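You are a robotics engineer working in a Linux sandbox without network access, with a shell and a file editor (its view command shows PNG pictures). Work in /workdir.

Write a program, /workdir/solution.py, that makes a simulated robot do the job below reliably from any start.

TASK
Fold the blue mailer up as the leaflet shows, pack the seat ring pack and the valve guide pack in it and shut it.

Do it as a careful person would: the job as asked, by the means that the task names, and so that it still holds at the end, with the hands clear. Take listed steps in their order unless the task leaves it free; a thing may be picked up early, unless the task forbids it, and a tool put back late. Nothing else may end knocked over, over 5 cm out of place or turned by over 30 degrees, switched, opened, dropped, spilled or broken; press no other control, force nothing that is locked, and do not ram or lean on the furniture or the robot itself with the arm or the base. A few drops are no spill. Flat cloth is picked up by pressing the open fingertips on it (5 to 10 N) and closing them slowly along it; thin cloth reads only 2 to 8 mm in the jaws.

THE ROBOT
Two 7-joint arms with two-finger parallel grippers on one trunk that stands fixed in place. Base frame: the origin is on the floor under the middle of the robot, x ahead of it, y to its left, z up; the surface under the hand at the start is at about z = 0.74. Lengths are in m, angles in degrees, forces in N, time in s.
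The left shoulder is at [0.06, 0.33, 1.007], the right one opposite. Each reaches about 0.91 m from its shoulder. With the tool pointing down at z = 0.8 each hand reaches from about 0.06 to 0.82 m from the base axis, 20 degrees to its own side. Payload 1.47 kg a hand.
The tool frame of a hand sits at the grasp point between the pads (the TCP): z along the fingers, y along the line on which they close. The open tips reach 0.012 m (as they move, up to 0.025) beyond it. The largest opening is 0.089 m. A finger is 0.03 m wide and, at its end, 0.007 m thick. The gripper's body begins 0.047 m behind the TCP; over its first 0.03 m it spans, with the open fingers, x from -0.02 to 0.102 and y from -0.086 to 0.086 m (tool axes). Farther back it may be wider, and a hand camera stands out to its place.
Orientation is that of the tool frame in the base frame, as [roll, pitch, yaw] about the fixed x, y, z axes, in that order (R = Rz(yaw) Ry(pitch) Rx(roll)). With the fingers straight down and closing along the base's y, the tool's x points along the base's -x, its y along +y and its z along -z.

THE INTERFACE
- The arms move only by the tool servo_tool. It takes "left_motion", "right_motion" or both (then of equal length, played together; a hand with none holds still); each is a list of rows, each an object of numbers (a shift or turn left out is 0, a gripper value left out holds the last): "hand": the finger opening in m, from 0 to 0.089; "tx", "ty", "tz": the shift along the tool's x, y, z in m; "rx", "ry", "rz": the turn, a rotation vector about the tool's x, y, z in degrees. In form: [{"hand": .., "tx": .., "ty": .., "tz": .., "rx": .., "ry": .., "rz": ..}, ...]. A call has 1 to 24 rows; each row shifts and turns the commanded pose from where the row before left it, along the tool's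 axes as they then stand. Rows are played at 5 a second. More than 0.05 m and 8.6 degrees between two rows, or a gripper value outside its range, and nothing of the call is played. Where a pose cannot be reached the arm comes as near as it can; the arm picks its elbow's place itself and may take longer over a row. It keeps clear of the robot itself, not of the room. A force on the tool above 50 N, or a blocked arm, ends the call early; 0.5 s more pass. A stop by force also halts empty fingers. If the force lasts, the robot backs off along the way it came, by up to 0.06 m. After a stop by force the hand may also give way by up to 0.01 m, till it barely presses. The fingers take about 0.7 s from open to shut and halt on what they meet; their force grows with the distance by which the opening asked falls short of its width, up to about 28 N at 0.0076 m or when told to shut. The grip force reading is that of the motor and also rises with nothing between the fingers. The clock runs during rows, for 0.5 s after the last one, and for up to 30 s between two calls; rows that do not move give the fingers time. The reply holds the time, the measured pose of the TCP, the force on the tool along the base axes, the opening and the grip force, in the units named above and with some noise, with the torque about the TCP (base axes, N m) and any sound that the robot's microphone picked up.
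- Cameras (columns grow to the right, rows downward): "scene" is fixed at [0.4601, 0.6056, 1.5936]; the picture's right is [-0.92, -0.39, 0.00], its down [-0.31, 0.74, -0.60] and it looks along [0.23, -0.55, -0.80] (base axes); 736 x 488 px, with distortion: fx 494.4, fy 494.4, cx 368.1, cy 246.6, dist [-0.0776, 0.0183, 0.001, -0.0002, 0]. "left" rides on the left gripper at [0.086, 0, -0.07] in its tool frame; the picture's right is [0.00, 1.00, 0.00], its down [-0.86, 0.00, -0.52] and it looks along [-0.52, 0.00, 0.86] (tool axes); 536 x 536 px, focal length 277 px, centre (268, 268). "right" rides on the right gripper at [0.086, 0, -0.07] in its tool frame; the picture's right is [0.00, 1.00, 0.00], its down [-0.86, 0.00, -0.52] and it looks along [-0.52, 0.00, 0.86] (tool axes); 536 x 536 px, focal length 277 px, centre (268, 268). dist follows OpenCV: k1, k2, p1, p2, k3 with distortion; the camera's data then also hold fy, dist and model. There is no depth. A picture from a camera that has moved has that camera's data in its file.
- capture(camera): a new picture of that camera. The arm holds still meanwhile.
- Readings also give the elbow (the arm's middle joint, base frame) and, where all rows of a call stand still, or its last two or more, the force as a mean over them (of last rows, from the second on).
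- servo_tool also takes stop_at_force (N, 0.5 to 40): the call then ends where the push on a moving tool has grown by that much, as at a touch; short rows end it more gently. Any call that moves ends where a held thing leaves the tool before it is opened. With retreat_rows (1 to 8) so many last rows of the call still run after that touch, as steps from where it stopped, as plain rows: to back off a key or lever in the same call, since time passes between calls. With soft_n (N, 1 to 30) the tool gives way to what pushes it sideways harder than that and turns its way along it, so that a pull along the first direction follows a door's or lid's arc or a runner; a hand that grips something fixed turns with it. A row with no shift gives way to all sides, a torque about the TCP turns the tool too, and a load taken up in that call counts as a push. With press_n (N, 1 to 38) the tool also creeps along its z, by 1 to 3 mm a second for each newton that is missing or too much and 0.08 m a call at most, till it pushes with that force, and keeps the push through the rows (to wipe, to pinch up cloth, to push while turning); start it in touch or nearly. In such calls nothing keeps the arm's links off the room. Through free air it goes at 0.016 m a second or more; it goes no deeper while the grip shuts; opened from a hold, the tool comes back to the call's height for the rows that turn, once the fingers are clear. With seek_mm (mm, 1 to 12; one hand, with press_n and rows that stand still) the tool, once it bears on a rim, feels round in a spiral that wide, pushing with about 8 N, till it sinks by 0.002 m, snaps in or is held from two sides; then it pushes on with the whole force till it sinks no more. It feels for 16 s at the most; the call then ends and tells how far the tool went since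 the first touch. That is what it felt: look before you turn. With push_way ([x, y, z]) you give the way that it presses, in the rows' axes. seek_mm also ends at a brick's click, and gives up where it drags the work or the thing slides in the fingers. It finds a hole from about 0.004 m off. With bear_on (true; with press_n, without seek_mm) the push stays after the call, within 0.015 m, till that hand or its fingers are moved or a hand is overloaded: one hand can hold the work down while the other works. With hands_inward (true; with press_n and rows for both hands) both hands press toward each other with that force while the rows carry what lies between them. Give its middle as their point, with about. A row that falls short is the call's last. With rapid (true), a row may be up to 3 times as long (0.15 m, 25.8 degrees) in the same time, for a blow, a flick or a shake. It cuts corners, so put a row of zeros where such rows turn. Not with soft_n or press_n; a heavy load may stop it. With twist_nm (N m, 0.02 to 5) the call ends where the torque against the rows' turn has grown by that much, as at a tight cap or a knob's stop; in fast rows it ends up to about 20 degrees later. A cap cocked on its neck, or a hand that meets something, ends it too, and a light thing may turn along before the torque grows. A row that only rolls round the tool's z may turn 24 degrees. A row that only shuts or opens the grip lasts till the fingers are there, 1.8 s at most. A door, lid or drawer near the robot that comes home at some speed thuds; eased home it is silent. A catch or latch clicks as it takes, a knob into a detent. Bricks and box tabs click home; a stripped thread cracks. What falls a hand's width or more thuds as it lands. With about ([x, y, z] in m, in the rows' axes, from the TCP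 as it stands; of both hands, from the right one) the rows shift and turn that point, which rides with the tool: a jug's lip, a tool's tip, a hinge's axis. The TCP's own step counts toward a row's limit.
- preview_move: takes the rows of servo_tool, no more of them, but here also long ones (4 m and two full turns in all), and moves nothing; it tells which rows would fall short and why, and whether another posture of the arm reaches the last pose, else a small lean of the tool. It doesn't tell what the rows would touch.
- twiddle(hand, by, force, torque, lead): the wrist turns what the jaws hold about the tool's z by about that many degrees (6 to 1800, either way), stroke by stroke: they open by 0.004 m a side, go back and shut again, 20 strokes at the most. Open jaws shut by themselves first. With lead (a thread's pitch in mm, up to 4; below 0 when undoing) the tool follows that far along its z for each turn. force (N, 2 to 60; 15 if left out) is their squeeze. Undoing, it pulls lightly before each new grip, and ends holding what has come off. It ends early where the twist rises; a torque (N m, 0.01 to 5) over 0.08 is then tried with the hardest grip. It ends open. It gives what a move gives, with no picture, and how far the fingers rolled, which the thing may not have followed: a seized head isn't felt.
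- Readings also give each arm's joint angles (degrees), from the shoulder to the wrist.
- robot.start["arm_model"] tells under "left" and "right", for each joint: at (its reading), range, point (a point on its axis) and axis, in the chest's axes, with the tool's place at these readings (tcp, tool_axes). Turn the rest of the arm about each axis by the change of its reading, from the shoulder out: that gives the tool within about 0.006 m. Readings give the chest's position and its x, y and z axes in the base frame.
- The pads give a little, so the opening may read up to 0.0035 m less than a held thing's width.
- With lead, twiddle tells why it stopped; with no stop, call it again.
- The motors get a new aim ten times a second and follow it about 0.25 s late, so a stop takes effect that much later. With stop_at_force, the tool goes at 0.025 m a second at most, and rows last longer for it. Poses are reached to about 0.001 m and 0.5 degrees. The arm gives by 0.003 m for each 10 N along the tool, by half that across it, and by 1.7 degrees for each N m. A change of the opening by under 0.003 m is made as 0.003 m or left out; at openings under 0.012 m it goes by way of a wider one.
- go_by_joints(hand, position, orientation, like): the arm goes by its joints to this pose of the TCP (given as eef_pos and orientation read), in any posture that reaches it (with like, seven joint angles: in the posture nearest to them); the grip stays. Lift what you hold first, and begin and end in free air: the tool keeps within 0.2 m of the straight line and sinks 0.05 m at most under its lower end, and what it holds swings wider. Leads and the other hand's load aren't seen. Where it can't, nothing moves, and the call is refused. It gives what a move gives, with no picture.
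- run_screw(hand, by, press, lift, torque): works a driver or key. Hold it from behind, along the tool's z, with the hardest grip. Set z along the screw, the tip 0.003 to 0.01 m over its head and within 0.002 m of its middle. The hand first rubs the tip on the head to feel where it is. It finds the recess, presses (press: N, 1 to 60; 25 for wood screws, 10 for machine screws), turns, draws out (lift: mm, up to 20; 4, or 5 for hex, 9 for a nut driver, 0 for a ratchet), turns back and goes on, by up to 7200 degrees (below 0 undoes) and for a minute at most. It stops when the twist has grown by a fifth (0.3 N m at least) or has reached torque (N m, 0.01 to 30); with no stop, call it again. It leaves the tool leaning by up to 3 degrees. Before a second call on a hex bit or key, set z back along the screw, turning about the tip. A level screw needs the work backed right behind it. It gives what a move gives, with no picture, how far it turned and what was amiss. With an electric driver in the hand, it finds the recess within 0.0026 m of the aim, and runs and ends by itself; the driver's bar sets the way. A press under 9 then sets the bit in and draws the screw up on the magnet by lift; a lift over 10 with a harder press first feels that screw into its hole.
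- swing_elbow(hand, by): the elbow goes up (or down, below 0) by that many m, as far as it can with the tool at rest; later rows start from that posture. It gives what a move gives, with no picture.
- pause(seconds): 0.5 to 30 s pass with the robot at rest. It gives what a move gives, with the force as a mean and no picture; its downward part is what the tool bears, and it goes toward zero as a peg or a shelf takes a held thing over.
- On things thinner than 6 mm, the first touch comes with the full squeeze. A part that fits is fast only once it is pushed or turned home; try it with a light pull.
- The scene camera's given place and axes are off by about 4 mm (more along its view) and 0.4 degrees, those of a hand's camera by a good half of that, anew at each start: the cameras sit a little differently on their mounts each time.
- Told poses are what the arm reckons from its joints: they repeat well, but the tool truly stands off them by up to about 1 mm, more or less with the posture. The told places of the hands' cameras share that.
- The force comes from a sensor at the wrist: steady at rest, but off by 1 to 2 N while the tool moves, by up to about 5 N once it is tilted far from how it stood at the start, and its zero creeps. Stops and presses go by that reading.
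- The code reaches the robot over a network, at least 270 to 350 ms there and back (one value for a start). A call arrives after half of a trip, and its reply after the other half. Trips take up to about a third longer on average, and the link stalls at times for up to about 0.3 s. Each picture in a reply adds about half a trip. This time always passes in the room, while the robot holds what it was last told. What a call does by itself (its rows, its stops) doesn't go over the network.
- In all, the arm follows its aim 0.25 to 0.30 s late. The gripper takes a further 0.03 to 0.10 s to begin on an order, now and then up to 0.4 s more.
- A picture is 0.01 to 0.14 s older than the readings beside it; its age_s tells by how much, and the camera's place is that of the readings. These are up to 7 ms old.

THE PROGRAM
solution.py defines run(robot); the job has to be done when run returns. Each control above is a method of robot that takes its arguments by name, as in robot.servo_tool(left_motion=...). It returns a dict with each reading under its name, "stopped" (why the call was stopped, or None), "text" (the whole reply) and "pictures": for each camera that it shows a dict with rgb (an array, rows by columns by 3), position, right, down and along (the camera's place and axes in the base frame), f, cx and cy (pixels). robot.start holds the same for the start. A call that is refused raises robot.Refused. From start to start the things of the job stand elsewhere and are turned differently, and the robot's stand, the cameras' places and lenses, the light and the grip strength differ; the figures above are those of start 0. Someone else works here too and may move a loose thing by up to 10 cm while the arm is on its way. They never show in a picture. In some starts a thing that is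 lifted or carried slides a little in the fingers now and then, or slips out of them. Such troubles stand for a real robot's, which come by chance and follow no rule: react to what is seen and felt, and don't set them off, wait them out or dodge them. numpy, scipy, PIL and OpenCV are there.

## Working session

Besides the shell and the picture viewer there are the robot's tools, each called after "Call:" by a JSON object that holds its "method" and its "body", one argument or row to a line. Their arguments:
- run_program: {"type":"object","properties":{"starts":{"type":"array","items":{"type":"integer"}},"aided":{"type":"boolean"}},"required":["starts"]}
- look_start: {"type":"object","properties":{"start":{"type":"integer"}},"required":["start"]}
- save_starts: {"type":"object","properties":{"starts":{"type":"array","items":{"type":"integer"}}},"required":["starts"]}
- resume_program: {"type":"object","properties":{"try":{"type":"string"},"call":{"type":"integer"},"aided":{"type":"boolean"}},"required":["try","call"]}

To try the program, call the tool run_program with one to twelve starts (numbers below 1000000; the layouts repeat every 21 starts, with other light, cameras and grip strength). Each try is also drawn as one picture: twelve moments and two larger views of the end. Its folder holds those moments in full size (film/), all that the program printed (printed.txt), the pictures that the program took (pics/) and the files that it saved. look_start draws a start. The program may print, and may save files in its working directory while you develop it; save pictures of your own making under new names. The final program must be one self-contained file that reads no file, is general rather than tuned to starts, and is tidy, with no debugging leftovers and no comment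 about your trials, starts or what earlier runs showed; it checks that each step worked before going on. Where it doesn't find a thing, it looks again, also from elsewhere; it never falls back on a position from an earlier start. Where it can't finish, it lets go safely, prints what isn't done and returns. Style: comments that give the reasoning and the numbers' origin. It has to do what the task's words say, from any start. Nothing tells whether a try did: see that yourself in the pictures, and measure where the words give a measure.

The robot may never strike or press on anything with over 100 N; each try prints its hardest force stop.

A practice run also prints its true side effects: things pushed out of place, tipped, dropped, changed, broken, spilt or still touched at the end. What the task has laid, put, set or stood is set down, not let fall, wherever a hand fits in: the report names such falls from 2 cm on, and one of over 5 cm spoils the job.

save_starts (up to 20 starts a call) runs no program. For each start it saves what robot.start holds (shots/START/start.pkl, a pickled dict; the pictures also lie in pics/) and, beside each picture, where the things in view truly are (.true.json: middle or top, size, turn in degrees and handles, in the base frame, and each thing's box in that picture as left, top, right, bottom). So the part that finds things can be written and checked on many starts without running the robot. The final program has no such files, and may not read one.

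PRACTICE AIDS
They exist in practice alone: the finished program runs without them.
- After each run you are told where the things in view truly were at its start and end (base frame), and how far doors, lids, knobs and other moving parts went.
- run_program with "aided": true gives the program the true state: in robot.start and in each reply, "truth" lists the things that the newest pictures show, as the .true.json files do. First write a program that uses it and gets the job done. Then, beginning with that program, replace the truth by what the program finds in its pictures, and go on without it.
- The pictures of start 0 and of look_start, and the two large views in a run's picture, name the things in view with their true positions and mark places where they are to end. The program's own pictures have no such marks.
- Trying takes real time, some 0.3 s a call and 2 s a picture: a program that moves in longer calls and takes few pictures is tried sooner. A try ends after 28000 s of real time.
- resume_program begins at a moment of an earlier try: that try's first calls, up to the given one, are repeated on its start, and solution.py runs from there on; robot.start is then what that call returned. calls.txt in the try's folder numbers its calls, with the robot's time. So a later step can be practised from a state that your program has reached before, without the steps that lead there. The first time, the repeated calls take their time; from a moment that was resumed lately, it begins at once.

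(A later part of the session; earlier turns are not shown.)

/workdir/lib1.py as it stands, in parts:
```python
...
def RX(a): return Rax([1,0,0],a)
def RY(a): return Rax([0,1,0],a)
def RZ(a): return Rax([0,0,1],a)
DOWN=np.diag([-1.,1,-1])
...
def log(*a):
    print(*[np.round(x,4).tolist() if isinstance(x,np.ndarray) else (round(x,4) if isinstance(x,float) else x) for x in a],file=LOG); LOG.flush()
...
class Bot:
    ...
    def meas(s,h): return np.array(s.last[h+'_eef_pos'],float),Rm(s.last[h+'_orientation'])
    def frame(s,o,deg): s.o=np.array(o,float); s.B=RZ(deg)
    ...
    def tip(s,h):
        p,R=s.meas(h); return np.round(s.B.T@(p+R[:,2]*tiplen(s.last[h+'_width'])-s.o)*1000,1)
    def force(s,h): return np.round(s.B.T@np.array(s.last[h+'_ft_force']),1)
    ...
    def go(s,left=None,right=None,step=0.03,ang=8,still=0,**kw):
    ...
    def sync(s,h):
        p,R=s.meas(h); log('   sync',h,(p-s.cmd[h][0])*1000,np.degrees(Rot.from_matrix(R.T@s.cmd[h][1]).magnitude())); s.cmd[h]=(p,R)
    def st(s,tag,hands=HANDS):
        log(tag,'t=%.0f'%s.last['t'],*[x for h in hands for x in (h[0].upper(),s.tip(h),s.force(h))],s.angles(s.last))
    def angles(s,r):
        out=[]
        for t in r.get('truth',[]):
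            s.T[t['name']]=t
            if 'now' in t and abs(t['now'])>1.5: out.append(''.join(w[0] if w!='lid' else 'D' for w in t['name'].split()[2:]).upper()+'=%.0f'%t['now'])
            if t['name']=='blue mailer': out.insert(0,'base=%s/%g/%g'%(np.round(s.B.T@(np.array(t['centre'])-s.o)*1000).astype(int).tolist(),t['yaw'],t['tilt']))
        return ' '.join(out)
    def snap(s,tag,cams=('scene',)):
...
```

Call:
{"method": "run_program", "body": {
  "starts": [0],
  "aided": true
}}

```text
start 0: the program ran to its end; ended at 40 s after 26 calls; force stops 0; side effects: spares mailer is still touched; picture: runs/008_start0/film.png
truly, at the start (base frame, m): blue mailer middle [0.588, 0.089, 0.741], turned -86.0 degrees; seat ring pack middle [0.588, 0.367, 0.748], turned -5.0 degrees; blue mailer inside top [0.592, 0.089, 0.743], turned -86.0 degrees; valve guide pack middle [0.574, -0.251, 0.748], turned -126.0 degrees; blue mailer right front ear middle [0.515, -0.02, 0.741], turned to -0.0 degrees (shut 90.0, open 0.0); blue mailer right inner wall middle [0.6, -0.088, 0.741], turned to 0.0 degrees (shut 90.0, open 0.0); blue mailer right wall top middle [0.598, -0.056, 0.741], turned to 0.0 degrees (shut 90.0, open 0.0); blue mailer right outer wall middle [0.595, -0.024, 0.741], turned to -0.0 degrees (shut 90.0, open 0.0); blue mailer front wall middle [0.507, 0.083, 0.741], turned to 0.0 degrees (shut 90.0, open 0.0); blue mailer left front ear middle [0.501, 0.186, 0.741], turned to -0.0 degrees (shut 90.0, open 0.0); blue mailer right back ear middle [0.675, -0.009, 0.741], turned to 0.0 degrees (shut 90.0, open 0.0); blue mailer left wall top middle [0.578, 0.233, 0.741], turned to 0.0 degrees (shut 90.0, open 0.0); blue mailer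 left inner wall middle [0.576, 0.265, 0.741], turned to 0.0 degrees (shut 90.0, open 0.0); blue mailer left outer wall middle [0.58, 0.201, 0.741], turned to -0.0 degrees (shut 90.0, open 0.0); blue mailer back wall middle [0.669, 0.094, 0.741], turned to -0.0 degrees (shut 90.0, open 0.0); blue mailer right lid wing middle [0.756, 0.007, 0.741], turned to 0.0 degrees (shut 90.0, open 0.0)
truly, at the end (base frame, m): blue mailer middle [0.589, 0.088, 0.741], turned -86.0 degrees; seat ring pack middle [0.588, 0.367, 0.748], turned -5.0 degrees; blue mailer inside top [0.593, 0.088, 0.743], turned -86.0 degrees; valve guide pack middle [0.574, -0.251, 0.748], turned -126.0 degrees; blue mailer left outer wall middle [0.582, 0.2, 0.741], turned to 0.0 degrees (shut 90.0, open 0.0); blue mailer left wall top middle [0.579, 0.232, 0.742], turned to -0.0 degrees (shut 90.0, open 0.0); blue mailer right front ear middle [0.516, -0.02, 0.742], turned to -0.0 degrees (shut 90.0, open 0.0); blue mailer front wall middle [0.508, 0.082, 0.742], turned to 0.0 degrees (shut 90.0, open 0.0); blue mailer left front ear middle [0.502, 0.185, 0.742], turned to 0.0 degrees (shut 90.0, open 0.0); blue mailer left back ear middle [0.662, 0.196, 0.742], turned to 0.0 degrees (shut 90.0, open 0.0); blue mailer left inner wall middle [0.577, 0.264, 0.742], turned to -0.0 degrees (shut 90.0, open 0.0); blue mailer right outer wall middle [0.596, -0.025, 0.742], turned to -0.0 degrees (shut 90.0, open 0.0); blue mailer back wall middle [0.671, 0.093, 0.741], turned to 0.0 degrees (shut 90.0, open 0.0); blue mailer right wall top middle [0.599, -0.057, 0.742], turned to -0.0 degrees (shut 90.0, open 0.0); blue mailer right inner wall middle [0.601, -0.089, 0.742], turned to -0.0 degrees (shut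 90.0, open 0.0); blue mailer left lid wing middle [0.744, 0.191, 0.741], turned to 0.0 degrees (shut 90.0, open 0.0)
truly, parts that move: blue mailer right front ear turns from 90 (shut) to 0 (open) degrees: -0 at the start, -0 to -0 on the way, -0 at the end; blue mailer right inner wall turns from 90 (shut) to 0 (open) degrees: 0 at the start, 0 to 0 on the way, -0 at the end; blue mailer right wall top turns from 90 (shut) to 0 (open) degrees: 0 at the start, 0 to 0 on the way, -0 at the end; blue mailer right outer wall turns from 90 (shut) to 0 (open) degrees: -0 at the start, -0 to -0 on the way, -0 at the end; blue mailer front wall turns from 90 (shut) to 0 (open) degrees: 0 at the start, 0 to 0 on the way, 0 at the end; blue mailer left front ear turns from 90 (shut) to 0 (open) degrees: -0 at the start, -0 to -0 on the way, 0 at the end; blue mailer right back ear turns from 90 (shut) to 0 (open) degrees: 0 at the start, 0 to 0 on the way, -0 at the end; blue mailer left wall top turns from 90 (shut) to 0 (open) degrees: 0 at the start, 0 to 0 on the way, -0 at the end
```

```bash
cd /workdir; d=$(ls -d runs/* | tail -1); cat $d/log.txt; cp $d/snaps.png pics/s.png
```

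```text
[[-0.0, 0.9945, 0.1045], [1.0, 0.0, 0.0], [-0.0, 0.1045, -0.9945]]
hold t=8 L [0.7, 60.1, 4.0] [-4.6, 4.0, 14.6] R [-80.9, -54.7, 15.3] [0.1, 0.1, -0.2] base=[0, -1, 1]/-86/0
low t=10 L [0.9, 60.0, 4.0] [-4.2, 4.0, 14.4] R [-71.1, -55.0, 6.4] [-0.1, 0.3, -0.2] base=[1, -1, 1]/-86/0
snap a scene base=[1, -1, 1]/-86/0
snap a right base=[1, -1, 1]/-86/0
snap a left base=[1, -1, 1]/-86/0
u-109 t=14 L [1.0, 59.9, 4.0] [-3.9, 3.5, 14.1] R [-65.1, -55.0, 7.2] [-0.2, -0.7, 2.6] base=[1, -1, 1]/-86/0
u-107 t=16 L [1.1, 59.9, 4.0] [-3.7, 3.5, 13.9] R [-64.1, -54.5, 7.4] [-1.6, -1.1, 3.9] base=[1, -1, 1]/-86/0
u-105 t=17 L [1.1, 59.9, 4.0] [-3.4, 3.2, 13.8] R [-62.5, -53.7, 7.9] [-2.9, -0.9, 4.6] base=[1, -1, 1]/-86/0
u-103 t=19 L [1.1, 59.7, 4.0] [-3.1, 3.2, 13.8] R [-60.5, -53.5, 7.8] [-2.4, -0.2, 3.9] base=[1, -1, 1]/-86/0
a3 t=20 L [1.1, 59.6, 4.1] [-3.3, 3.2, 14.1] R [-58.1, -54.4, 8.5] [0.1, 0.6, 0.6] base=[1, -1, 1]/-86/0
a6 t=22 L [1.1, 59.6, 4.1] [-3.5, 3.4, 13.8] R [-58.2, -54.9, 10.6] [0.2, 0.2, -0.3] base=[1, -1, 1]/-86/0
a10 t=23 L [1.3, 59.5, 4.1] [-3.4, 3.1, 13.8] R [-57.7, -54.3, 14.2] [0.3, 0.3, -0.4] base=[1, -1, 1]/-86/0
a20 t=25 L [1.3, 59.5, 4.1] [-3.0, 3.0, 13.9] R [-55.6, -54.4, 21.9] [0.2, 0.2, -0.3] base=[1, -1, 1]/-86/0
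a30 t=27 L [1.4, 59.5, 4.1] [-3.0, 3.0, 13.7] R [-51.6, -54.3, 29.0] [0.2, 0.4, -0.3] base=[1, -1, 1]/-86/0
a45 t=29 L [1.4, 59.4, 4.1] [-2.8, 2.8, 13.8] R [-43.9, -54.3, 37.2] [0.4, 0.2, -0.4] base=[1, -1, 1]/-86/0
a60 t=31 L [1.5, 59.4, 4.1] [-2.7, 2.6, 13.8] R [-33.3, -54.5, 42.2] [0.4, 0.3, -0.2] base=[1, -1, 1]/-86/0
a75 t=34 L [1.5, 59.4, 4.1] [-2.6, 2.5, 13.6] R [-21.7, -54.5, 44.3] [0.1, -0.0, -0.1] base=[1, -1, 1]/-86/0
a90 t=36 L [1.6, 59.3, 4.1] [-2.4, 2.4, 13.7] R [-8.3, -54.3, 43.7] [0.3, 0.4, 0.0] base=[1, -1, 1]/-86/0
snap b scene base=[1, -1, 1]/-86/0
snap b right base=[1, -1, 1]/-86/0
snap b left base=[1, -1, 1]/-86/0
off t=39 L [1.6, 59.3, 4.1] [-2.0, 2.6, 13.3] R [-65.7, -54.8, 53.9] [0.3, 0.3, -0.3] base=[1, -1, 1]/-86/0
snap c scene base=[1, -1, 1]/-86/0
snap c right base=[1, -1, 1]/-86/0
```

View /workdir/pics/s.png

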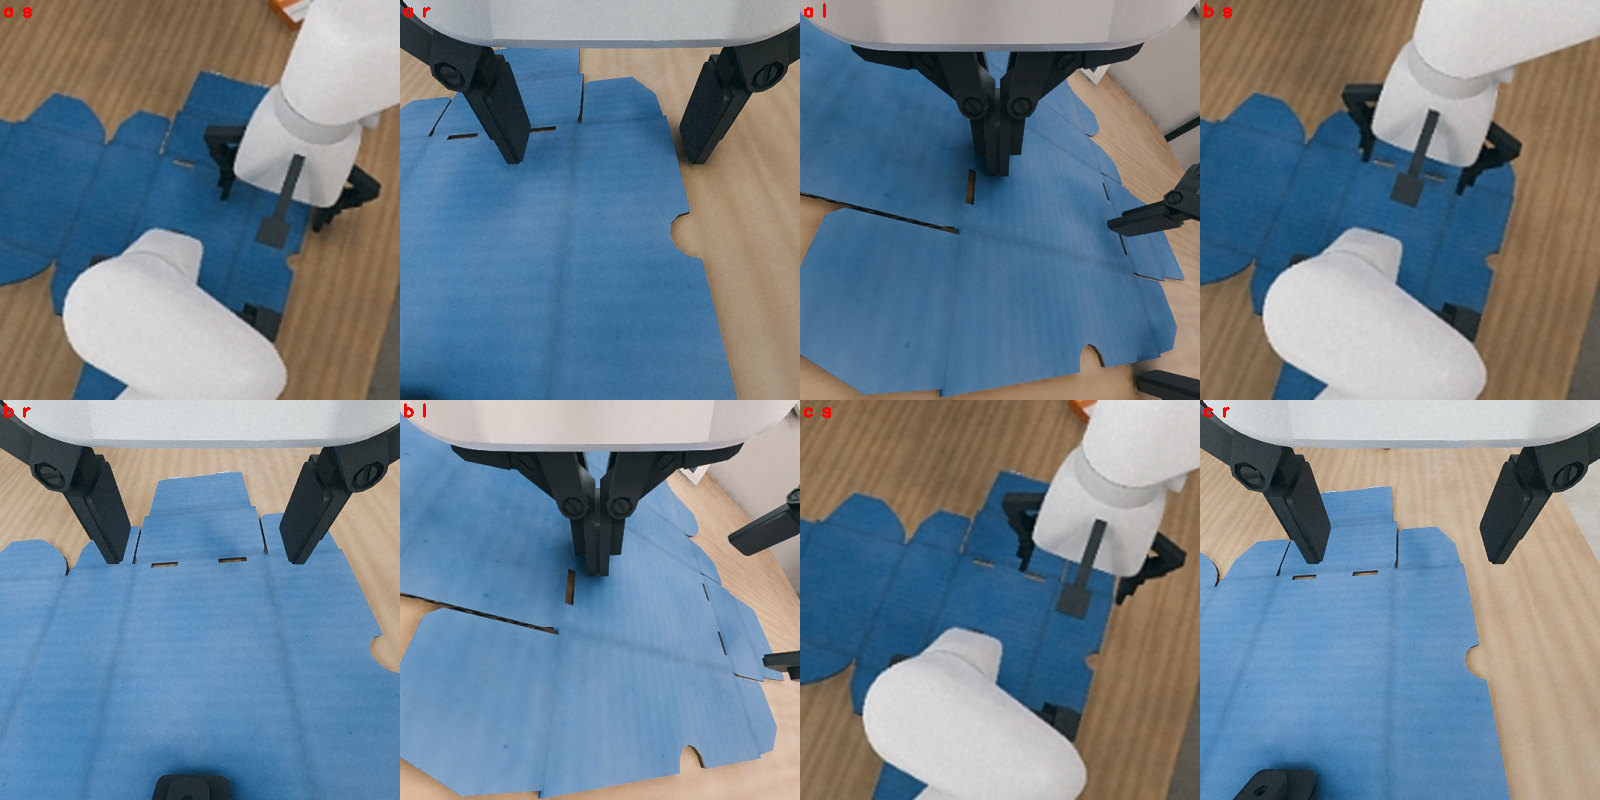

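```bash
cd /workdir; sed -i "s/abs(t\['now'\])>1.5/abs(t['now'])>0.9/" lib1.py; cat lib1.py > solution.py; cat >> solution.py <<'E'
def run(robot):
    b=Bot(robot); b.frame([0.588,0.089,0.74],4); P=b.pose
    RL=RX(-35)@DOWN   # left hand leans to the left
    b.go(left=P([0,60,100],RL),right=P([-135,-55,100],RZ(-90)@DOWN))
    b.go(left=P([0,60,12],RL))
    b.go(left=P([0,60,-5],RL),step=0.003,still=2); b.st('hold')
    b.snap('a',('scene',))
    for name,R,W,off in [('outer0',RZ(-90)@DOWN,0,(0,7,0)),('outer-6',RY(-6)@RZ(-90)@DOWN,0,(0,7,0)),('pad3',RY(-3)@RZ(-90)@DOWN,0.089,(0,-44.5,0)),('side',DOWN,0,(-15,0,0))]:
        log('=====',name)
        def Q(u,z): return P([u,-55,z],R,W,off=off)
        def pt():
            return b.tip('right')+np.round(b.B.T@b.meas('right')[1]@off,1)
        b.go(right=Q(-118,25));b.go(right=Q(-118,5)); 
        b.go(right=Q(-118,-5),stop_at_force=2,step=0.002); z0=pt()[2]; log('table',pt())
        b.go(right=Q(-118,4)); b.sync('right')
        b.go(right=Q(-116,z0-0.3),still=2); log(pt(),b.force('right'))
        u=-110
        while u<-98:
            b.go(right=Q(u,z0-0.3),still=3); log(u,pt(),b.force('right'),b.angles(b.last))
            if b.force('right')[0]<-4.5: break
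            u+=2
        for z in (2,4,8,14):
            b.go(right=Q(u+z*0.15,z0+z),step=0.002,still=3); log('z',z,pt(),b.force('right'),b.angles(b.last))
        b.snap(name,('left',))
        b.go(right=Q(-125,14),still=2); log('off',b.angles(b.last))
        b.go(right=[Q(-125,30),P([-100,-55,30],RZ(-90)@DOWN),P([-100,-55,2],RZ(-90)@DOWN),P([-100,-55,30],RZ(-90)@DOWN)],step=0.01); log('flat',b.angles(b.last))
E
```

```text
(no output)
```

Call:
{"method": "run_program", "body": {
  "starts": [0],
  "aided": true
}}

```text
start 0: the program ran to its end; ended at 133 s after 76 calls; force stops 0; side effects: spares mailer is still touched; picture: runs/009_start0/film.png
truly, at the start (base frame, m): blue mailer middle [0.588, 0.089, 0.741], turned -86.0 degrees; seat ring pack middle [0.588, 0.367, 0.748], turned -5.0 degrees; blue mailer inside top [0.592, 0.089, 0.743], turned -86.0 degrees; valve guide pack middle [0.574, -0.251, 0.748], turned -126.0 degrees; blue mailer right front ear middle [0.515, -0.02, 0.741], turned to -0.0 degrees (shut 90.0, open 0.0); blue mailer right inner wall middle [0.6, -0.088, 0.741], turned to 0.0 degrees (shut 90.0, open 0.0); blue mailer right wall top middle [0.598, -0.056, 0.741], turned to 0.0 degrees (shut 90.0, open 0.0); blue mailer right outer wall middle [0.595, -0.024, 0.741], turned to -0.0 degrees (shut 90.0, open 0.0); blue mailer front wall middle [0.507, 0.083, 0.741], turned to 0.0 degrees (shut 90.0, open 0.0); blue mailer left front ear middle [0.501, 0.186, 0.741], turned to -0.0 degrees (shut 90.0, open 0.0); blue mailer right back ear middle [0.675, -0.009, 0.741], turned to 0.0 degrees (shut 90.0, open 0.0); blue mailer left wall top middle [0.578, 0.233, 0.741], turned to 0.0 degrees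 (shut 90.0, open 0.0); blue mailer left inner wall middle [0.576, 0.265, 0.741], turned to 0.0 degrees (shut 90.0, open 0.0); blue mailer left outer wall middle [0.58, 0.201, 0.741], turned to -0.0 degrees (shut 90.0, open 0.0); blue mailer back wall middle [0.669, 0.094, 0.741], turned to -0.0 degrees (shut 90.0, open 0.0); blue mailer right lid wing middle [0.756, 0.007, 0.741], turned to 0.0 degrees (shut 90.0, open 0.0)
truly, at the end (base frame, m): blue mailer middle [0.599, 0.09, 0.741], turned -84.0 degrees; seat ring pack middle [0.588, 0.367, 0.748], turned -5.0 degrees; blue mailer inside top [0.603, 0.091, 0.743], turned -84.0 degrees; valve guide pack middle [0.574, -0.251, 0.748], turned -126.0 degrees; blue mailer left outer wall middle [0.586, 0.202, 0.742], turned to 0.0 degrees (shut 90.0, open 0.0); blue mailer left wall top middle [0.583, 0.234, 0.742], turned to -0.0 degrees (shut 90.0, open 0.0); blue mailer front wall middle [0.519, 0.081, 0.742], turned to 0.0 degrees (shut 90.0, open 0.0); blue mailer right front ear middle [0.531, -0.021, 0.742], turned to 0.0 degrees (shut 90.0, open 0.0); blue mailer left front ear middle [0.508, 0.183, 0.742], turned to 0.0 degrees (shut 90.0, open 0.0); blue mailer left back ear middle [0.667, 0.202, 0.742], turned to 0.0 degrees (shut 90.0, open 0.0); blue mailer left inner wall middle [0.579, 0.266, 0.742], turned to -0.0 degrees (shut 90.0, open 0.0); blue mailer back wall middle [0.68, 0.099, 0.742], turned to 0.0 degrees (shut 90.0, open 0.0); blue mailer right outer wall middle [0.612, -0.022, 0.742], turned to 0.0 degrees (shut 90.0, open 0.0); blue mailer right wall top middle [0.616, -0.054, 0.742], turned to -0.0 degrees (shut 90.0, open 0.0); blue mailer left lid wing middle [0.749, 0.201, 0.742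], turned to 0.0 degrees (shut 90.0, open 0.0); blue mailer right inner wall middle [0.619, -0.085, 0.742], turned to -0.0 degrees (shut 90.0, open 0.0)
truly, parts that move: blue mailer right front ear turns from 90 (shut) to 0 (open) degrees: -0 at the start, -0 to -0 on the way, 0 at the end; blue mailer right inner wall turns from 90 (shut) to 0 (open) degrees: 0 at the start, 0 to 0 on the way, -0 at the end; blue mailer right wall top turns from 90 (shut) to 0 (open) degrees: 0 at the start, 0 to 0 on the way, -0 at the end; blue mailer right outer wall turns from 90 (shut) to 0 (open) degrees: -0 at the start, -0 to -0 on the way, 0 at the end; blue mailer front wall turns from 90 (shut) to 0 (open) degrees: 0 at the start, 0 to 0.1 on the way, 0 at the end; blue mailer left front ear turns from 90 (shut) to 0 (open) degrees: -0 at the start, -0 to -0 on the way, 0 at the end; blue mailer right back ear turns from 90 (shut) to 0 (open) degrees: 0 at the start, 0 to 0 on the way, 0 at the end; blue mailer left wall top turns from 90 (shut) to 0 (open) degrees: 0 at the start, 0 to 0 on the way, -0 at the end
```

```bash
cd /workdir; d=$(ls -d runs/* | tail -1); grep -v "stopped in row\|sync" $d/log.txt; cp $d/snaps.png pics/s.png
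```

```text
hold t=7 L [0.6, 59.7, 4.0] [-5.1, 2.9, 15.6] R [-135.2, -54.9, 99.9] [-0.1, -0.2, 0.0] base=[1, -1, 1]/-86/0
snap a scene base=[1, -1, 1]/-86/0
===== outer0
table [-118.6, -54.8, 0.3]
[-116.3, -54.7, 0.3] [0.1, -0.1, 0.0]
-110 [-110.2, -54.7, 0.6] [-0.1, -0.2, -0.2] base=[1, -1, 1]/-86/0
-108 [-107.9, -55.1, 0.9] [0.0, 0.1, 0.4] base=[1, -1, 1]/-86/0
-106 [-106.5, -54.6, 2.6] [-2.5, -0.3, 4.2] base=[1, -1, 1]/-86/0
-104 [-104.6, -54.1, 2.7] [-2.3, -0.2, 4.7] base=[1, -1, 1]/-86/0
-102 [-102.6, -53.9, 3.1] [-3.2, -1.0, 6.1] base=[2, -1, 1]/-86/0
-100 [-101.1, -53.8, 3.1] [-3.3, -0.1, 6.3] base=[2, -1, 1]/-86/0
z 2 [-98.9, -54.0, 3.2] [-2.2, -0.0, 3.7] base=[2, 0, 1]/-86/0
z 4 [-97.4, -54.9, 4.3] [0.0, 0.3, -0.1] base=[3, -1, 1]/-85/0
z 8 [-96.5, -54.7, 8.5] [0.3, -0.2, -0.2] base=[3, -1, 1]/-85/0
z 14 [-95.7, -54.4, 14.4] [0.3, 0.1, -0.1] base=[3, -1, 1]/-85/0
snap outer0 left base=[3, -1, 1]/-85/0
off base=[3, -1, 1]/-85/0
flat base=[3, -1, 1]/-85/0
===== outer-6
table [-118.1, -55.1, 1.4]
[-116.1, -55.2, 1.5] [0.2, 0.3, 0.0]
-110 [-109.7, -55.2, 1.6] [0.1, -0.0, -0.5] base=[3, 0, 1]/-85/0
-108 [-107.9, -54.8, 1.7] [-0.1, 0.1, -0.1] base=[3, 0, 1]/-85/0
-106 [-105.3, -55.0, 1.9] [0.0, 0.1, 0.5] base=[3, 0, 1]/-85/0
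-104 [-103.4, -53.9, 3.3] [-1.0, -0.2, 2.2] base=[3, 0, 1]/-85/0
-102 [-102.0, -53.5, 3.1] [-1.9, -0.3, 4.1] base=[3, 0, 2]/-85/0
-100 [-100.0, -54.2, 3.2] [-1.7, -0.2, 4.1] base=[4, 0, 2]/-85/0
z 2 [-97.3, -54.8, 3.9] [-0.2, 0.5, 0.3] base=[4, 0, 2]/-85/0
z 4 [-97.3, -54.9, 5.9] [0.0, 0.5, -0.1] base=[4, 0, 1]/-85/0
z 8 [-96.1, -54.3, 10.3] [0.2, 0.2, 0.0] base=[4, 0, 1]/-85/0
z 14 [-95.1, -54.9, 16.3] [0.3, 0.5, -0.3] base=[4, 0, 1]/-85/0
snap outer-6 left base=[4, 0, 1]/-85/0
off base=[4, 0, 1]/-85/0
flat base=[4, 0, 1]/-85/0
===== pad3
table [-117.3, -54.9, 0.6]
[-115.2, -54.4, 0.8] [0.5, 0.4, 0.2]
-110 [-109.3, -54.5, 0.9] [0.3, 0.3, 0.0] base=[4, 0, 1]/-85/0
-108 [-107.3, -54.9, 0.8] [0.3, 0.1, 0.0] base=[4, 0, 1]/-85/0
-106 [-105.5, -54.2, 0.9] [0.1, 0.4, 0.1] base=[4, 0, 1]/-85/0
-104 [-103.2, -54.4, 0.8] [-0.2, 0.3, -0.2] base=[6, 0, 1]/-84/0
-102 [-100.9, -54.9, 0.8] [0.2, 0.1, 0.0] base=[8, -1, 1]/-84/0
-100 [-99.1, -54.0, 0.9] [0.0, 0.4, -0.1] base=[9, 0, 1]/-84/0
z 2 [-97.0, -54.5, 3.0] [0.2, -0.1, -0.2] base=[11, 0, 1]/-84/0
z 4 [-97.1, -54.5, 5.1] [0.4, 0.3, 0.0] base=[11, 0, 1]/-84/0
z 8 [-96.3, -54.4, 8.3] [0.4, -0.0, -0.2] base=[11, 0, 1]/-84/0
z 14 [-95.2, -54.1, 14.7] [0.1, -0.0, -0.3] base=[11, 0, 1]/-84/0
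snap pad3 left base=[11, 0, 1]/-84/0
off base=[11, 0, 1]/-84/0
flat base=[11, 0, 1]/-84/0
===== side
table [-117.4, -54.6, 0.1]
[-115.8, -54.9, 0.3] [0.4, 0.5, 1.5]
-110 [-110.2, -55.2, 0.2] [-1.6, -0.1, 3.0] base=[11, 0, 1]/-84/0
-108 [-108.4, -55.3, 0.1] [-1.8, 0.4, 3.3] base=[11, 0, 1]/-84/0
-106 [-105.5, -55.3, 0.0] [-1.5, -0.2, 2.9] base=[11, 0, 1]/-84/0
-104 [-103.2, -55.1, 0.2] [-1.5, 0.1, 2.8] base=[11, 0, 1]/-84/0
-102 [-101.7, -55.1, 0.4] [-1.3, 0.1, 3.4] base=[11, 0, 1]/-84/0
-100 [-99.8, -55.1, 0.1] [-2.0, 0.2, 3.5] base=[11, 0, 1]/-84/0
z 2 [-97.8, -55.3, 1.1] [0.3, 0.3, -0.2] base=[11, 0, 1]/-84/0
z 4 [-96.8, -55.1, 3.3] [0.5, 0.4, -0.3] base=[11, 0, 1]/-83/0
z 8 [-97.2, -55.3, 7.5] [0.2, 0.1, 0.1] base=[11, 0, 1]/-83/0
z 14 [-95.8, -54.9, 13.1] [0.4, 0.2, -0.3] base=[11, 0, 1]/-83/0
snap side left base=[11, 0, 1]/-83/0
off base=[11, 0, 1]/-84/0
flat base=[11, 0, 1]/-84/0
```

```bash
cd /workdir; cat lib1.py > solution.py; cat >> solution.py <<'E'
def run(robot):
    b=Bot(robot); b.frame([0.588,0.089,0.74],4); P=b.pose
    RL=RX(-35)@DOWN   # left hand leans to the left
    b.go(left=P([0,60,100],RL),right=P([-135,-55,100],RZ(-90)@DOWN))
    b.go(left=P([0,60,12],RL))
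    b.go(left=P([0,60,-5],RL),step=0.003,still=2); b.st('hold')
    b.snap('a',('scene',))
    R,W,off=RY(-3)@RZ(-90)@DOWN,0.089,(0,-44.5,0)
    def Q(u,z,R=R): return P([u,-55,z],R,W,off=off)
    def pt(): return b.tip('right')+np.round(b.B.T@b.meas('right')[1]@off,1)
    def S(tag): log(tag,pt(),b.force('right'),b.force('left'),b.angles(b.last))
    b.go(right=Q(-118,25));b.go(right=Q(-118,5)); 
    z0=0.0
    b.go(right=Q(-114,z0),still=2); S('low')
    u=-109
    while u<-99:
        b.go(right=Q(u,z0),still=3); S(u)
        if b.force('right')[0]<-4.5: break
        u+=2
    L=-52.5-u
    for a in (2,4,8,14,20,30,45,60,75,90):
        b.go(right=Q(-52.5-L*np.cos(np.radians(a)),z0+L*np.sin(np.radians(a))*(1-a/400)),step=0.003,still=3); S('a%d'%a)
        if a in(14,60): b.snap('a',('left',))
    b.snap('b',('scene','right','left'))
    b.go(right=Q(-110,50),still=2); S('off')
    robot.pause(seconds=10)
    b.snap('c',('scene','right'))
E
```

```text
(no output)
```

Call:
{"method": "run_program", "body": {
  "starts": [0],
  "aided": true
}}

```text
start 0: the program ran to its end; ended at 53 s after 28 calls; force stops 0; side effects: spares mailer is still touched; picture: runs/010_start0/film.png
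truly, at the start (base frame, m): blue mailer middle [0.588, 0.089, 0.741], turned -86.0 degrees; seat ring pack middle [0.588, 0.367, 0.748], turned -5.0 degrees; blue mailer inside top [0.592, 0.089, 0.743], turned -86.0 degrees; valve guide pack middle [0.574, -0.251, 0.748], turned -126.0 degrees; blue mailer right front ear middle [0.515, -0.02, 0.741], turned to -0.0 degrees (shut 90.0, open 0.0); blue mailer right inner wall middle [0.6, -0.088, 0.741], turned to 0.0 degrees (shut 90.0, open 0.0); blue mailer right wall top middle [0.598, -0.056, 0.741], turned to 0.0 degrees (shut 90.0, open 0.0); blue mailer right outer wall middle [0.595, -0.024, 0.741], turned to -0.0 degrees (shut 90.0, open 0.0); blue mailer front wall middle [0.507, 0.083, 0.741], turned to 0.0 degrees (shut 90.0, open 0.0); blue mailer left front ear middle [0.501, 0.186, 0.741], turned to -0.0 degrees (shut 90.0, open 0.0); blue mailer right back ear middle [0.675, -0.009, 0.741], turned to 0.0 degrees (shut 90.0, open 0.0); blue mailer left wall top middle [0.578, 0.233, 0.741], turned to 0.0 degrees (shut 90.0, open 0.0); blue mailer left inner wall middle [0.576, 0.265, 0.741], turned to 0.0 degrees (shut 90.0, open 0.0); blue mailer left outer wall middle [0.58, 0.201, 0.741], turned to -0.0 degrees (shut 90.0, open 0.0); blue mailer back wall middle [0.669, 0.094, 0.741], turned to -0.0 degrees (shut 90.0, open 0.0); blue mailer right lid wing middle [0.756, 0.007, 0.741], turned to 0.0 degrees (shut 90.0, open 0.0)
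truly, at the end (base frame, m): blue mailer middle [0.59, 0.088, 0.741], turned -86.0 degrees; seat ring pack middle [0.588, 0.367, 0.748], turned -5.0 degrees; blue mailer inside top [0.594, 0.088, 0.743], turned -86.0 degrees; valve guide pack middle [0.574, -0.251, 0.748], turned -126.0 degrees; blue mailer left outer wall middle [0.582, 0.2, 0.741], turned to 0.0 degrees (shut 90.0, open 0.0); blue mailer left wall top middle [0.579, 0.232, 0.742], turned to -0.0 degrees (shut 90.0, open 0.0); blue mailer right front ear middle [0.518, -0.02, 0.742], turned to -0.0 degrees (shut 90.0, open 0.0); blue mailer front wall middle [0.509, 0.082, 0.742], turned to 0.7 degrees (shut 90.0, open 0.0); blue mailer left front ear middle [0.503, 0.185, 0.742], turned to 0.0 degrees (shut 90.0, open 0.0); blue mailer left back ear middle [0.662, 0.196, 0.742], turned to 0.0 degrees (shut 90.0, open 0.0); blue mailer left inner wall middle [0.577, 0.264, 0.742], turned to -0.0 degrees (shut 90.0, open 0.0); blue mailer right outer wall middle [0.598, -0.024, 0.741], turned to -0.0 degrees (shut 90.0, open 0.0); blue mailer back wall middle [0.672, 0.094, 0.741], turned to 0.0 degrees (shut 90.0, open 0.0); blue mailer right wall top middle [0.601, -0.056, 0.742], turned to -0.0 degrees (shut 90.0, open 0.0); blue mailer right inner wall middle [0.603, -0.088, 0.742], turned to -0.0 degrees (shut 90.0, open 0.0); blue mailer left lid wing middle [0.745, 0.193, 0.741], turned to 0.0 degrees (shut 90.0, open 0.0)
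truly, parts that move: blue mailer right front ear turns from 90 (shut) to 0 (open) degrees: -0 at the start, -0 to -0 on the way, -0 at the end; blue mailer right inner wall turns from 90 (shut) to 0 (open) degrees: 0 at the start, 0 to 0 on the way, -0 at the end; blue mailer right wall top turns from 90 (shut) to 0 (open) degrees: 0 at the start, 0 to 0 on the way, -0 at the end; blue mailer right outer wall turns from 90 (shut) to 0 (open) degrees: -0 at the start, -0 to -0 on the way, -0 at the end; blue mailer front wall turns from 90 (shut) to 0 (open) degrees: 0 at the start, 0 to 1.5 on the way, 0.7 at the end; blue mailer left front ear turns from 90 (shut) to 0 (open) degrees: -0 at the start, -0 to -0 on the way, 0 at the end; blue mailer right back ear turns from 90 (shut) to 0 (open) degrees: 0 at the start, 0 to 0 on the way, -0 at the end; blue mailer left wall top turns from 90 (shut) to 0 (open) degrees: 0 at the start, 0 to 0 on the way, -0 at the end
```

```bash
cd /workdir; d=$(ls -d runs/* | tail -1); grep -v "stopped in row\|sync" $d/log.txt; cp $d/snaps.png pics/s.png
```

```text
hold t=7 L [0.6, 59.7, 4.1] [-3.4, 2.4, 15.2] R [-135.4, -54.6, 100.1] [0.2, -0.1, 0.1] base=[0, -1, 1]/-86/0
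snap a scene base=[0, -1, 1]/-86/0
low [-113.6, -54.8, 0.7] [0.0, 0.1, 1.4] [-3.7, 2.7, 15.9] base=[0, -1, 1]/-86/0
-109 [-110.3, -55.2, 0.5] [-1.2, 0.1, 2.3] [-3.2, 2.1, 15.7] base=[1, -1, 1]/-86/0
-107 [-108.9, -55.1, 0.6] [-4.9, -1.4, 3.6] [-3.3, 2.6, 15.8] base=[1, -1, 1]/-86/0
a2 [-108.8, -55.2, 0.7] [-3.3, -1.1, 0.8] [-3.3, 2.3, 15.8] base=[1, -1, 1]/-86/0
a4 [-108.3, -55.7, 2.0] [-2.1, -0.9, -1.0] [-3.0, 2.0, 15.4] base=[2, -1, 1]/-86/0 FW=2
a8 [-107.2, -55.1, 7.1] [0.1, 0.3, -0.2] [-2.3, 1.8, 15.5] base=[2, -1, 1]/-86/0
a14 [-106.1, -54.7, 12.4] [0.2, 0.1, -0.5] [-2.3, 1.8, 15.5] base=[2, -1, 1]/-86/0
snap a left base=[2, -1, 1]/-86/0
a20 [-103.9, -54.9, 17.4] [0.2, 0.1, 0.1] [-2.3, 1.7, 15.4] base=[2, -1, 1]/-86/0
a30 [-99.6, -54.6, 24.7] [0.0, 0.1, -0.1] [-2.1, 1.6, 15.3] base=[2, -1, 1]/-86/0
a45 [-91.4, -55.5, 34.1] [0.1, 0.2, -0.3] [-2.0, 1.5, 15.3] base=[2, -1, 1]/-86/0
a60 [-80.0, -54.6, 40.1] [0.3, -0.0, -0.3] [-1.9, 1.3, 15.4] base=[2, -1, 1]/-86/0
snap a left base=[2, -1, 1]/-86/0
a75 [-66.7, -54.4, 42.6] [0.2, 0.2, -0.1] [-1.8, 1.5, 15.2] base=[2, -1, 1]/-86/0
a90 [-52.8, -55.5, 41.4] [0.2, 0.2, 0.1] [-1.5, 1.4, 15.2] base=[2, -1, 1]/-86/0
snap b scene base=[2, -1, 1]/-86/0
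snap b right base=[2, -1, 1]/-86/0
snap b left base=[2, -1, 1]/-86/0
off [-110.0, -55.0, 49.4] [0.3, -0.0, -0.2] [-1.3, 1.2, 15.1] base=[2, -1, 1]/-86/0
snap c scene base=[2, -1, 1]/-86/0
snap c right base=[2, -1, 1]/-86/0
```

```bash
cd /workdir; cat lib1.py > solution.py; cat >> solution.py <<'E'
def run(robot):
    b=Bot(robot); b.frame([0.588,0.089,0.74],4); P=b.pose
    RL=RX(-35)@DOWN   # left hand leans to the left
    b.go(left=P([0,60,100],RL),right=P([-135,-55,100],RZ(-90)@DOWN))
    b.go(left=P([0,60,12],RL))
    b.go(left=P([0,60,-9],RL),step=0.003,still=2); b.st('hold')
    b.snap('a',('scene',))
    R,W,off=RY(-3)@RZ(-90)@DOWN,0.089,(0,-44.5,0)
    def Q(u,z,R=R): return P([u,-55,z],R,W,off=off)
    def pt(): return b.tip('right')+np.round(b.B.T@b.meas('right')[1]@off,1)
    def S(tag): log(tag,pt(),b.force('right'),b.force('left'),b.angles(b.last))
    b.go(right=Q(-118,25));b.go(right=Q(-118,5)); 
    z0=-0.5
    b.go(right=Q(-113,z0),still=2); S('low')
    u=-107
    while u<-95:
        b.go(right=Q(u,z0),still=3); S(u)
        if b.force('right')[0]<-9: break
        u+=2
    L=-52.5-u
    for a in (3,6,10,14,20,30,45,60,75,90):
        b.go(right=Q(-52.5-(L-min(a,10)*.2)*np.cos(np.radians(a)),z0+L*np.sin(np.radians(a))*(1-a/600)),step=0.003,still=3); S('a%d'%a)
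        if a in(14,60): b.snap('a',('left',))
    b.snap('b',('scene','right','left'))
    b.go(right=Q(-110,50),still=2); S('off')
    robot.pause(seconds=10)
    b.snap('c',('scene','right'))
E
```

```text
(no output)
```

Call:
{"method": "run_program", "body": {
  "starts": [0],
  "aided": true
}}

```text
start 0: the program ran to its end; ended at 57 s after 31 calls; force stops 0; side effects: spares mailer is still touched; picture: runs/011_start0/film.png
truly, at the start (base frame, m): blue mailer middle [0.588, 0.089, 0.741], turned -86.0 degrees; seat ring pack middle [0.588, 0.367, 0.748], turned -5.0 degrees; blue mailer inside top [0.592, 0.089, 0.743], turned -86.0 degrees; valve guide pack middle [0.574, -0.251, 0.748], turned -126.0 degrees; blue mailer right front ear middle [0.515, -0.02, 0.741], turned to -0.0 degrees (shut 90.0, open 0.0); blue mailer right inner wall middle [0.6, -0.088, 0.741], turned to 0.0 degrees (shut 90.0, open 0.0); blue mailer right wall top middle [0.598, -0.056, 0.741], turned to 0.0 degrees (shut 90.0, open 0.0); blue mailer right outer wall middle [0.595, -0.024, 0.741], turned to -0.0 degrees (shut 90.0, open 0.0); blue mailer front wall middle [0.507, 0.083, 0.741], turned to 0.0 degrees (shut 90.0, open 0.0); blue mailer left front ear middle [0.501, 0.186, 0.741], turned to -0.0 degrees (shut 90.0, open 0.0); blue mailer right back ear middle [0.675, -0.009, 0.741], turned to 0.0 degrees (shut 90.0, open 0.0); blue mailer left wall top middle [0.578, 0.233, 0.741], turned to 0.0 degrees (shut 90.0, open 0.0); blue mailer left inner wall middle [0.576, 0.265, 0.741], turned to 0.0 degrees (shut 90.0, open 0.0); blue mailer left outer wall middle [0.58, 0.201, 0.741], turned to -0.0 degrees (shut 90.0, open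 0.0); blue mailer back wall middle [0.669, 0.094, 0.741], turned to -0.0 degrees (shut 90.0, open 0.0); blue mailer right lid wing middle [0.756, 0.007, 0.741], turned to 0.0 degrees (shut 90.0, open 0.0)
truly, at the end (base frame, m): blue mailer middle [0.596, 0.089, 0.741], turned -83.0 degrees; seat ring pack middle [0.588, 0.367, 0.748], turned -5.0 degrees; blue mailer inside top [0.6, 0.089, 0.743], turned -83.0 degrees; valve guide pack middle [0.574, -0.251, 0.748], turned -126.0 degrees; blue mailer left outer wall middle [0.584, 0.2, 0.742], turned to 0.0 degrees (shut 90.0, open 0.0); blue mailer left wall top middle [0.58, 0.232, 0.742], turned to -0.0 degrees (shut 90.0, open 0.0); blue mailer front wall middle [0.516, 0.079, 0.742], turned to 0.0 degrees (shut 90.0, open 0.0); blue mailer right front ear middle [0.529, -0.023, 0.742], turned to 0.1 degrees (shut 90.0, open 0.0); blue mailer left front ear middle [0.505, 0.182, 0.742], turned to 0.0 degrees (shut 90.0, open 0.0); blue mailer left back ear middle [0.664, 0.2, 0.742], turned to 0.0 degrees (shut 90.0, open 0.0); blue mailer left inner wall middle [0.576, 0.264, 0.742], turned to -0.0 degrees (shut 90.0, open 0.0); blue mailer back wall middle [0.678, 0.098, 0.741], turned to 0.0 degrees (shut 90.0, open 0.0); blue mailer right outer wall middle [0.609, -0.023, 0.742], turned to 0.0 degrees (shut 90.0, open 0.0); blue mailer right wall top middle [0.613, -0.055, 0.742], turned to -0.0 degrees (shut 90.0, open 0.0); blue mailer right inner wall middle [0.617, -0.087, 0.742], turned to -0.0 degrees (shut 90.0, open 0.0); blue mailer left lid wing middle [0.747, 0.2, 0.742], turned to 0.0 degrees (shut 90.0, open 0.0)
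truly, parts that move: blue mailer right front ear turns from 90 (shut) to 0 (open) degrees: -0 at the start, -0 to 0.1 on the way, 0.1 at the end; blue mailer right inner wall turns from 90 (shut) to 0 (open) degrees: 0 at the start, 0 to 0 on the way, -0 at the end; blue mailer right wall top turns from 90 (shut) to 0 (open) degrees: 0 at the start, 0 to 0 on the way, -0 at the end; blue mailer right outer wall turns from 90 (shut) to 0 (open) degrees: -0 at the start, -0 to -0 on the way, 0 at the end; blue mailer front wall turns from 90 (shut) to 0 (open) degrees: 0 at the start, 0 to 9.8 on the way, 0 at the end; blue mailer left front ear turns from 90 (shut) to 0 (open) degrees: -0 at the start, -0 to -0 on the way, 0 at the end; blue mailer right back ear turns from 90 (shut) to 0 (open) degrees: 0 at the start, 0 to 0 on the way, -0 at the end; blue mailer left wall top turns from 90 (shut) to 0 (open) degrees: 0 at the start, 0 to 0 on the way, -0 at the end
```

```bash
cd /workdir; d=$(ls -d runs/* | tail -1); grep -v "stopped in row\|sync" $d/log.txt; cp $d/snaps.png pics/s.png
```

```text
hold t=7 L [0.8, 60.6, 4.1] [-8.1, 6.6, 23.8] R [-135.6, -54.6, 100.1] [0.1, -0.1, 0.2] base=[0, -1, 1]/-86/0
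snap a scene base=[0, -1, 1]/-86/0
low [-113.1, -54.8, 0.5] [-0.8, -0.0, 2.4] [-6.9, 5.4, 23.2] base=[1, -1, 1]/-86/0
-107 [-109.2, -54.5, 0.5] [-3.9, -1.2, 3.1] [-6.2, 5.1, 22.5] base=[1, -1, 1]/-86/0
-105 [-108.3, -54.7, 0.3] [-5.6, -1.7, 4.3] [-5.3, 4.4, 22.3] base=[2, -1, 1]/-86/0
-103 [-106.9, -55.1, 0.9] [-7.5, -2.4, 4.8] [-3.6, 3.6, 21.7] base=[3, -1, 1]/-86/0
-101 [-105.8, -55.3, 0.7] [-8.4, -2.4, 5.2] [-2.7, 3.4, 21.3] base=[4, -1, 1]/-85/0
-99 [-104.3, -55.7, 0.6] [-9.1, -3.2, 5.9] [-1.6, 2.8, 20.9] base=[5, -1, 1]/-85/0
a3 [-102.6, -56.6, 0.8] [-7.2, -2.5, 1.4] [-0.2, 2.6, 20.7] base=[6, -1, 1]/-85/0
a6 [-102.0, -56.6, 1.5] [-6.3, -3.0, -0.2] [-0.1, 2.3, 20.6] base=[6, -1, 1]/-84/0
a10 [-100.9, -57.2, 3.8] [-6.8, -3.5, -0.5] [0.8, 2.3, 20.2] base=[7, -1, 1]/-84/0 FW=3
a14 [-100.1, -57.2, 6.7] [-6.4, -3.1, -1.2] [1.2, 2.3, 20.2] base=[8, -1, 1]/-84/0 FW=6
snap a left base=[8, -1, 1]/-84/0 FW=6
a20 [-98.2, -57.3, 11.2] [-5.7, -2.3, -1.6] [1.5, 2.0, 20.0] base=[8, -1, 1]/-83/0 FW=10
a30 [-91.4, -55.3, 21.5] [0.4, -0.0, -0.2] [1.6, 1.8, 20.0] base=[8, -1, 1]/-83/0
a45 [-84.1, -54.9, 29.6] [0.2, 0.1, 0.1] [1.7, 1.8, 19.9] base=[8, -1, 1]/-83/0
a60 [-74.7, -54.9, 35.6] [0.3, -0.2, -0.1] [1.8, 2.0, 20.0] base=[8, -1, 1]/-83/0
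snap a left base=[8, -1, 1]/-83/0
a75 [-64.2, -54.6, 38.3] [0.1, 0.4, -0.3] [1.8, 2.0, 20.0] base=[8, -1, 1]/-83/0
a90 [-52.7, -55.1, 38.9] [0.0, 0.3, -0.3] [1.8, 2.1, 20.1] base=[8, -1, 1]/-83/0
snap b scene base=[8, -1, 1]/-83/0
snap b right base=[8, -1, 1]/-83/0
snap b left base=[8, -1, 1]/-83/0
off [-110.0, -55.4, 49.2] [0.5, 0.3, -0.2] [1.8, 1.9, 20.1] base=[8, -1, 1]/-83/0
snap c scene base=[8, -1, 1]/-83/0
snap c right base=[8, -1, 1]/-83/0
```

```bash
cd /workdir; cat lib1.py > solution.py; cat >> solution.py <<'E'
def run(robot):
    b=Bot(robot); b.frame([0.588,0.089,0.74],4); P=b.pose
    RL=RX(-35)@DOWN   # left hand leans to the left
    b.go(left=P([20,60,100],RL),right=P([-135,-55,100],RZ(-90)@DOWN))
    b.go(left=P([20,60,12],RL))
    b.go(left=P([20,60,-9],RL),step=0.003,still=2); b.st('hold')
    b.snap('a',('scene',))
    R0=RZ(-90)@DOWN
    R,W,off=RY(-4)@R0,0.052,(0,-26,0)
    def Q(u,z,R=R): return P([u,-55,z],R,W,off=off)
    def pt(): return b.tip('right')+np.round(b.B.T@b.meas('right')[1]@off,1)
    def S(tag): log(tag,pt(),b.force('right'),b.force('left'),b.angles(b.last))
    b.go(right=Q(-118,25));b.go(right=Q(-118,5)); 
    z0=-0.3
    b.go(right=Q(-112,z0),still=2); S('low')
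    def A(a,L): return Q(-52.5-L*np.cos(np.radians(a)),z0+L*np.sin(np.radians(a)),RY(a)@R)
    b.go(right=[A(0,50),A(5,49),A(10,48.5),A(15,48),A(20,48)],step=0.002); S('up')
    b.snap('a',('left',))
    b.go(right=A(20,66),still=2); S('off')
    robot.pause(seconds=5); b.snap('a',('left',))
    W=0.089; off=(0,-44.5,0); R=RY(-45)@R0
    b.go(right=Q(-130,20,RY(-10)@R0)); b.go(right=Q(-120,6.5,R)); S('scoop0')
    b.go(right=Q(-104,6.5,R),step=0.003); S('scoop1')
    b.snap('a',('left',))
    def A(a,L=45,t=-45): return Q(-52.5-L*np.cos(np.radians(a))-1.5*np.sin(np.radians(a)),1.5+L*np.sin(np.radians(a))-1.5*np.cos(np.radians(a)),RY(t)@R0)
    b.go(right=A(12),step=0.003)
    for a in (20,30,45,60,75,90):
        b.go(right=[A(a-5),A(a)],step=0.004,still=3); S('a%d'%a)
        if a in (30,60,90):
            b.go(right=[A(a*.75),A(a*.5),A(max(a*.3,10))],step=0.01,still=3); S('  back')
            b.go(right=[A(a*.5),A(a*.75)],step=0.01)
    b.snap('b',('scene','right','left'))
E
```

```text
(no output)
```

Call:
{"method": "run_program", "body": {
  "starts": [0],
  "aided": true
}}

```text
start 0: the program ran to its end; ended at 60 s after 32 calls; force stops 0; side effects: spares mailer is still touched; picture: runs/012_start0/film.png
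truly, at the start (base frame, m): blue mailer middle [0.588, 0.089, 0.741], turned -86.0 degrees; seat ring pack middle [0.588, 0.367, 0.748], turned -5.0 degrees; blue mailer inside top [0.592, 0.089, 0.743], turned -86.0 degrees; valve guide pack middle [0.574, -0.251, 0.748], turned -126.0 degrees; blue mailer right front ear middle [0.515, -0.02, 0.741], turned to -0.0 degrees (shut 90.0, open 0.0); blue mailer right inner wall middle [0.6, -0.088, 0.741], turned to 0.0 degrees (shut 90.0, open 0.0); blue mailer right wall top middle [0.598, -0.056, 0.741], turned to 0.0 degrees (shut 90.0, open 0.0); blue mailer right outer wall middle [0.595, -0.024, 0.741], turned to -0.0 degrees (shut 90.0, open 0.0); blue mailer front wall middle [0.507, 0.083, 0.741], turned to 0.0 degrees (shut 90.0, open 0.0); blue mailer left front ear middle [0.501, 0.186, 0.741], turned to -0.0 degrees (shut 90.0, open 0.0); blue mailer right back ear middle [0.675, -0.009, 0.741], turned to 0.0 degrees (shut 90.0, open 0.0); blue mailer left wall top middle [0.578, 0.233, 0.741], turned to 0.0 degrees (shut 90.0, open 0.0); blue mailer left inner wall middle [0.576, 0.265, 0.741], turned to 0.0 degrees (shut 90.0, open 0.0); blue mailer left outer wall middle [0.58, 0.201, 0.741], turned to -0.0 degrees (shut 90.0, open 0.0); blue mailer back wall middle [0.669, 0.094, 0.741], turned to -0.0 degrees (shut 90.0, open 0.0); blue mailer right lid wing middle [0.756, 0.007, 0.741], turned to 0.0 degrees (shut 90.0, open 0.0)
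truly, at the end (base frame, m): blue mailer middle [0.593, 0.087, 0.741], turned -85.0 degrees; seat ring pack middle [0.588, 0.367, 0.748], turned -5.0 degrees; blue mailer inside top [0.597, 0.087, 0.743], turned -85.0 degrees; valve guide pack middle [0.574, -0.251, 0.748], turned -126.0 degrees; blue mailer left outer wall middle [0.584, 0.199, 0.742], turned to 0.0 degrees (shut 90.0, open 0.0); blue mailer left back ear middle [0.664, 0.196, 0.742], turned to 0.1 degrees (shut 90.0, open 0.0); blue mailer left wall top middle [0.581, 0.232, 0.742], turned to -0.0 degrees (shut 90.0, open 0.0); blue mailer back wall middle [0.674, 0.094, 0.741], turned to 0.0 degrees (shut 90.0, open 0.0); blue mailer right front ear middle [0.521, -0.022, 0.742], turned to 0.0 degrees (shut 90.0, open 0.0); blue mailer front wall middle [0.512, 0.081, 0.742], turned to 0.0 degrees (shut 90.0, open 0.0); blue mailer left front ear middle [0.504, 0.183, 0.742], turned to 0.0 degrees (shut 90.0, open 0.0); blue mailer left inner wall middle [0.578, 0.263, 0.742], turned to -0.0 degrees (shut 90.0, open 0.0); blue mailer right outer wall middle [0.602, -0.025, 0.742], turned to 0.1 degrees (shut 90.0, open 0.0); blue mailer right wall top middle [0.604, -0.057, 0.742], turned to -0.0 degrees (shut 90.0, open 0.0); blue mailer left lid wing middle [0.746, 0.193, 0.742], turned to 0.0 degrees (shut 90.0, open 0.0); blue mailer right inner wall middle [0.607, -0.089, 0.742], turned to -0.0 degrees (shut 90.0, open 0.0)
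truly, parts that move: blue mailer right front ear turns from 90 (shut) to 0 (open) degrees: -0 at the start, -0 to -0 on the way, 0 at the end; blue mailer right inner wall turns from 90 (shut) to 0 (open) degrees: 0 at the start, 0 to 0 on the way, -0 at the end; blue mailer right wall top turns from 90 (shut) to 0 (open) degrees: 0 at the start, 0 to 0 on the way, -0 at the end; blue mailer right outer wall turns from 90 (shut) to 0 (open) degrees: -0 at the start, -0 to 0.1 on the way, 0.1 at the end; blue mailer front wall turns from 90 (shut) to 0 (open) degrees: 0 at the start, 0 to 0.1 on the way, 0 at the end; blue mailer left front ear turns from 90 (shut) to 0 (open) degrees: -0 at the start, -0 to -0 on the way, 0 at the end; blue mailer right back ear turns from 90 (shut) to 0 (open) degrees: 0 at the start, 0 to 0 on the way, 0 at the end; blue mailer left wall top turns from 90 (shut) to 0 (open) degrees: 0 at the start, 0 to 0 on the way, -0 at the end
```

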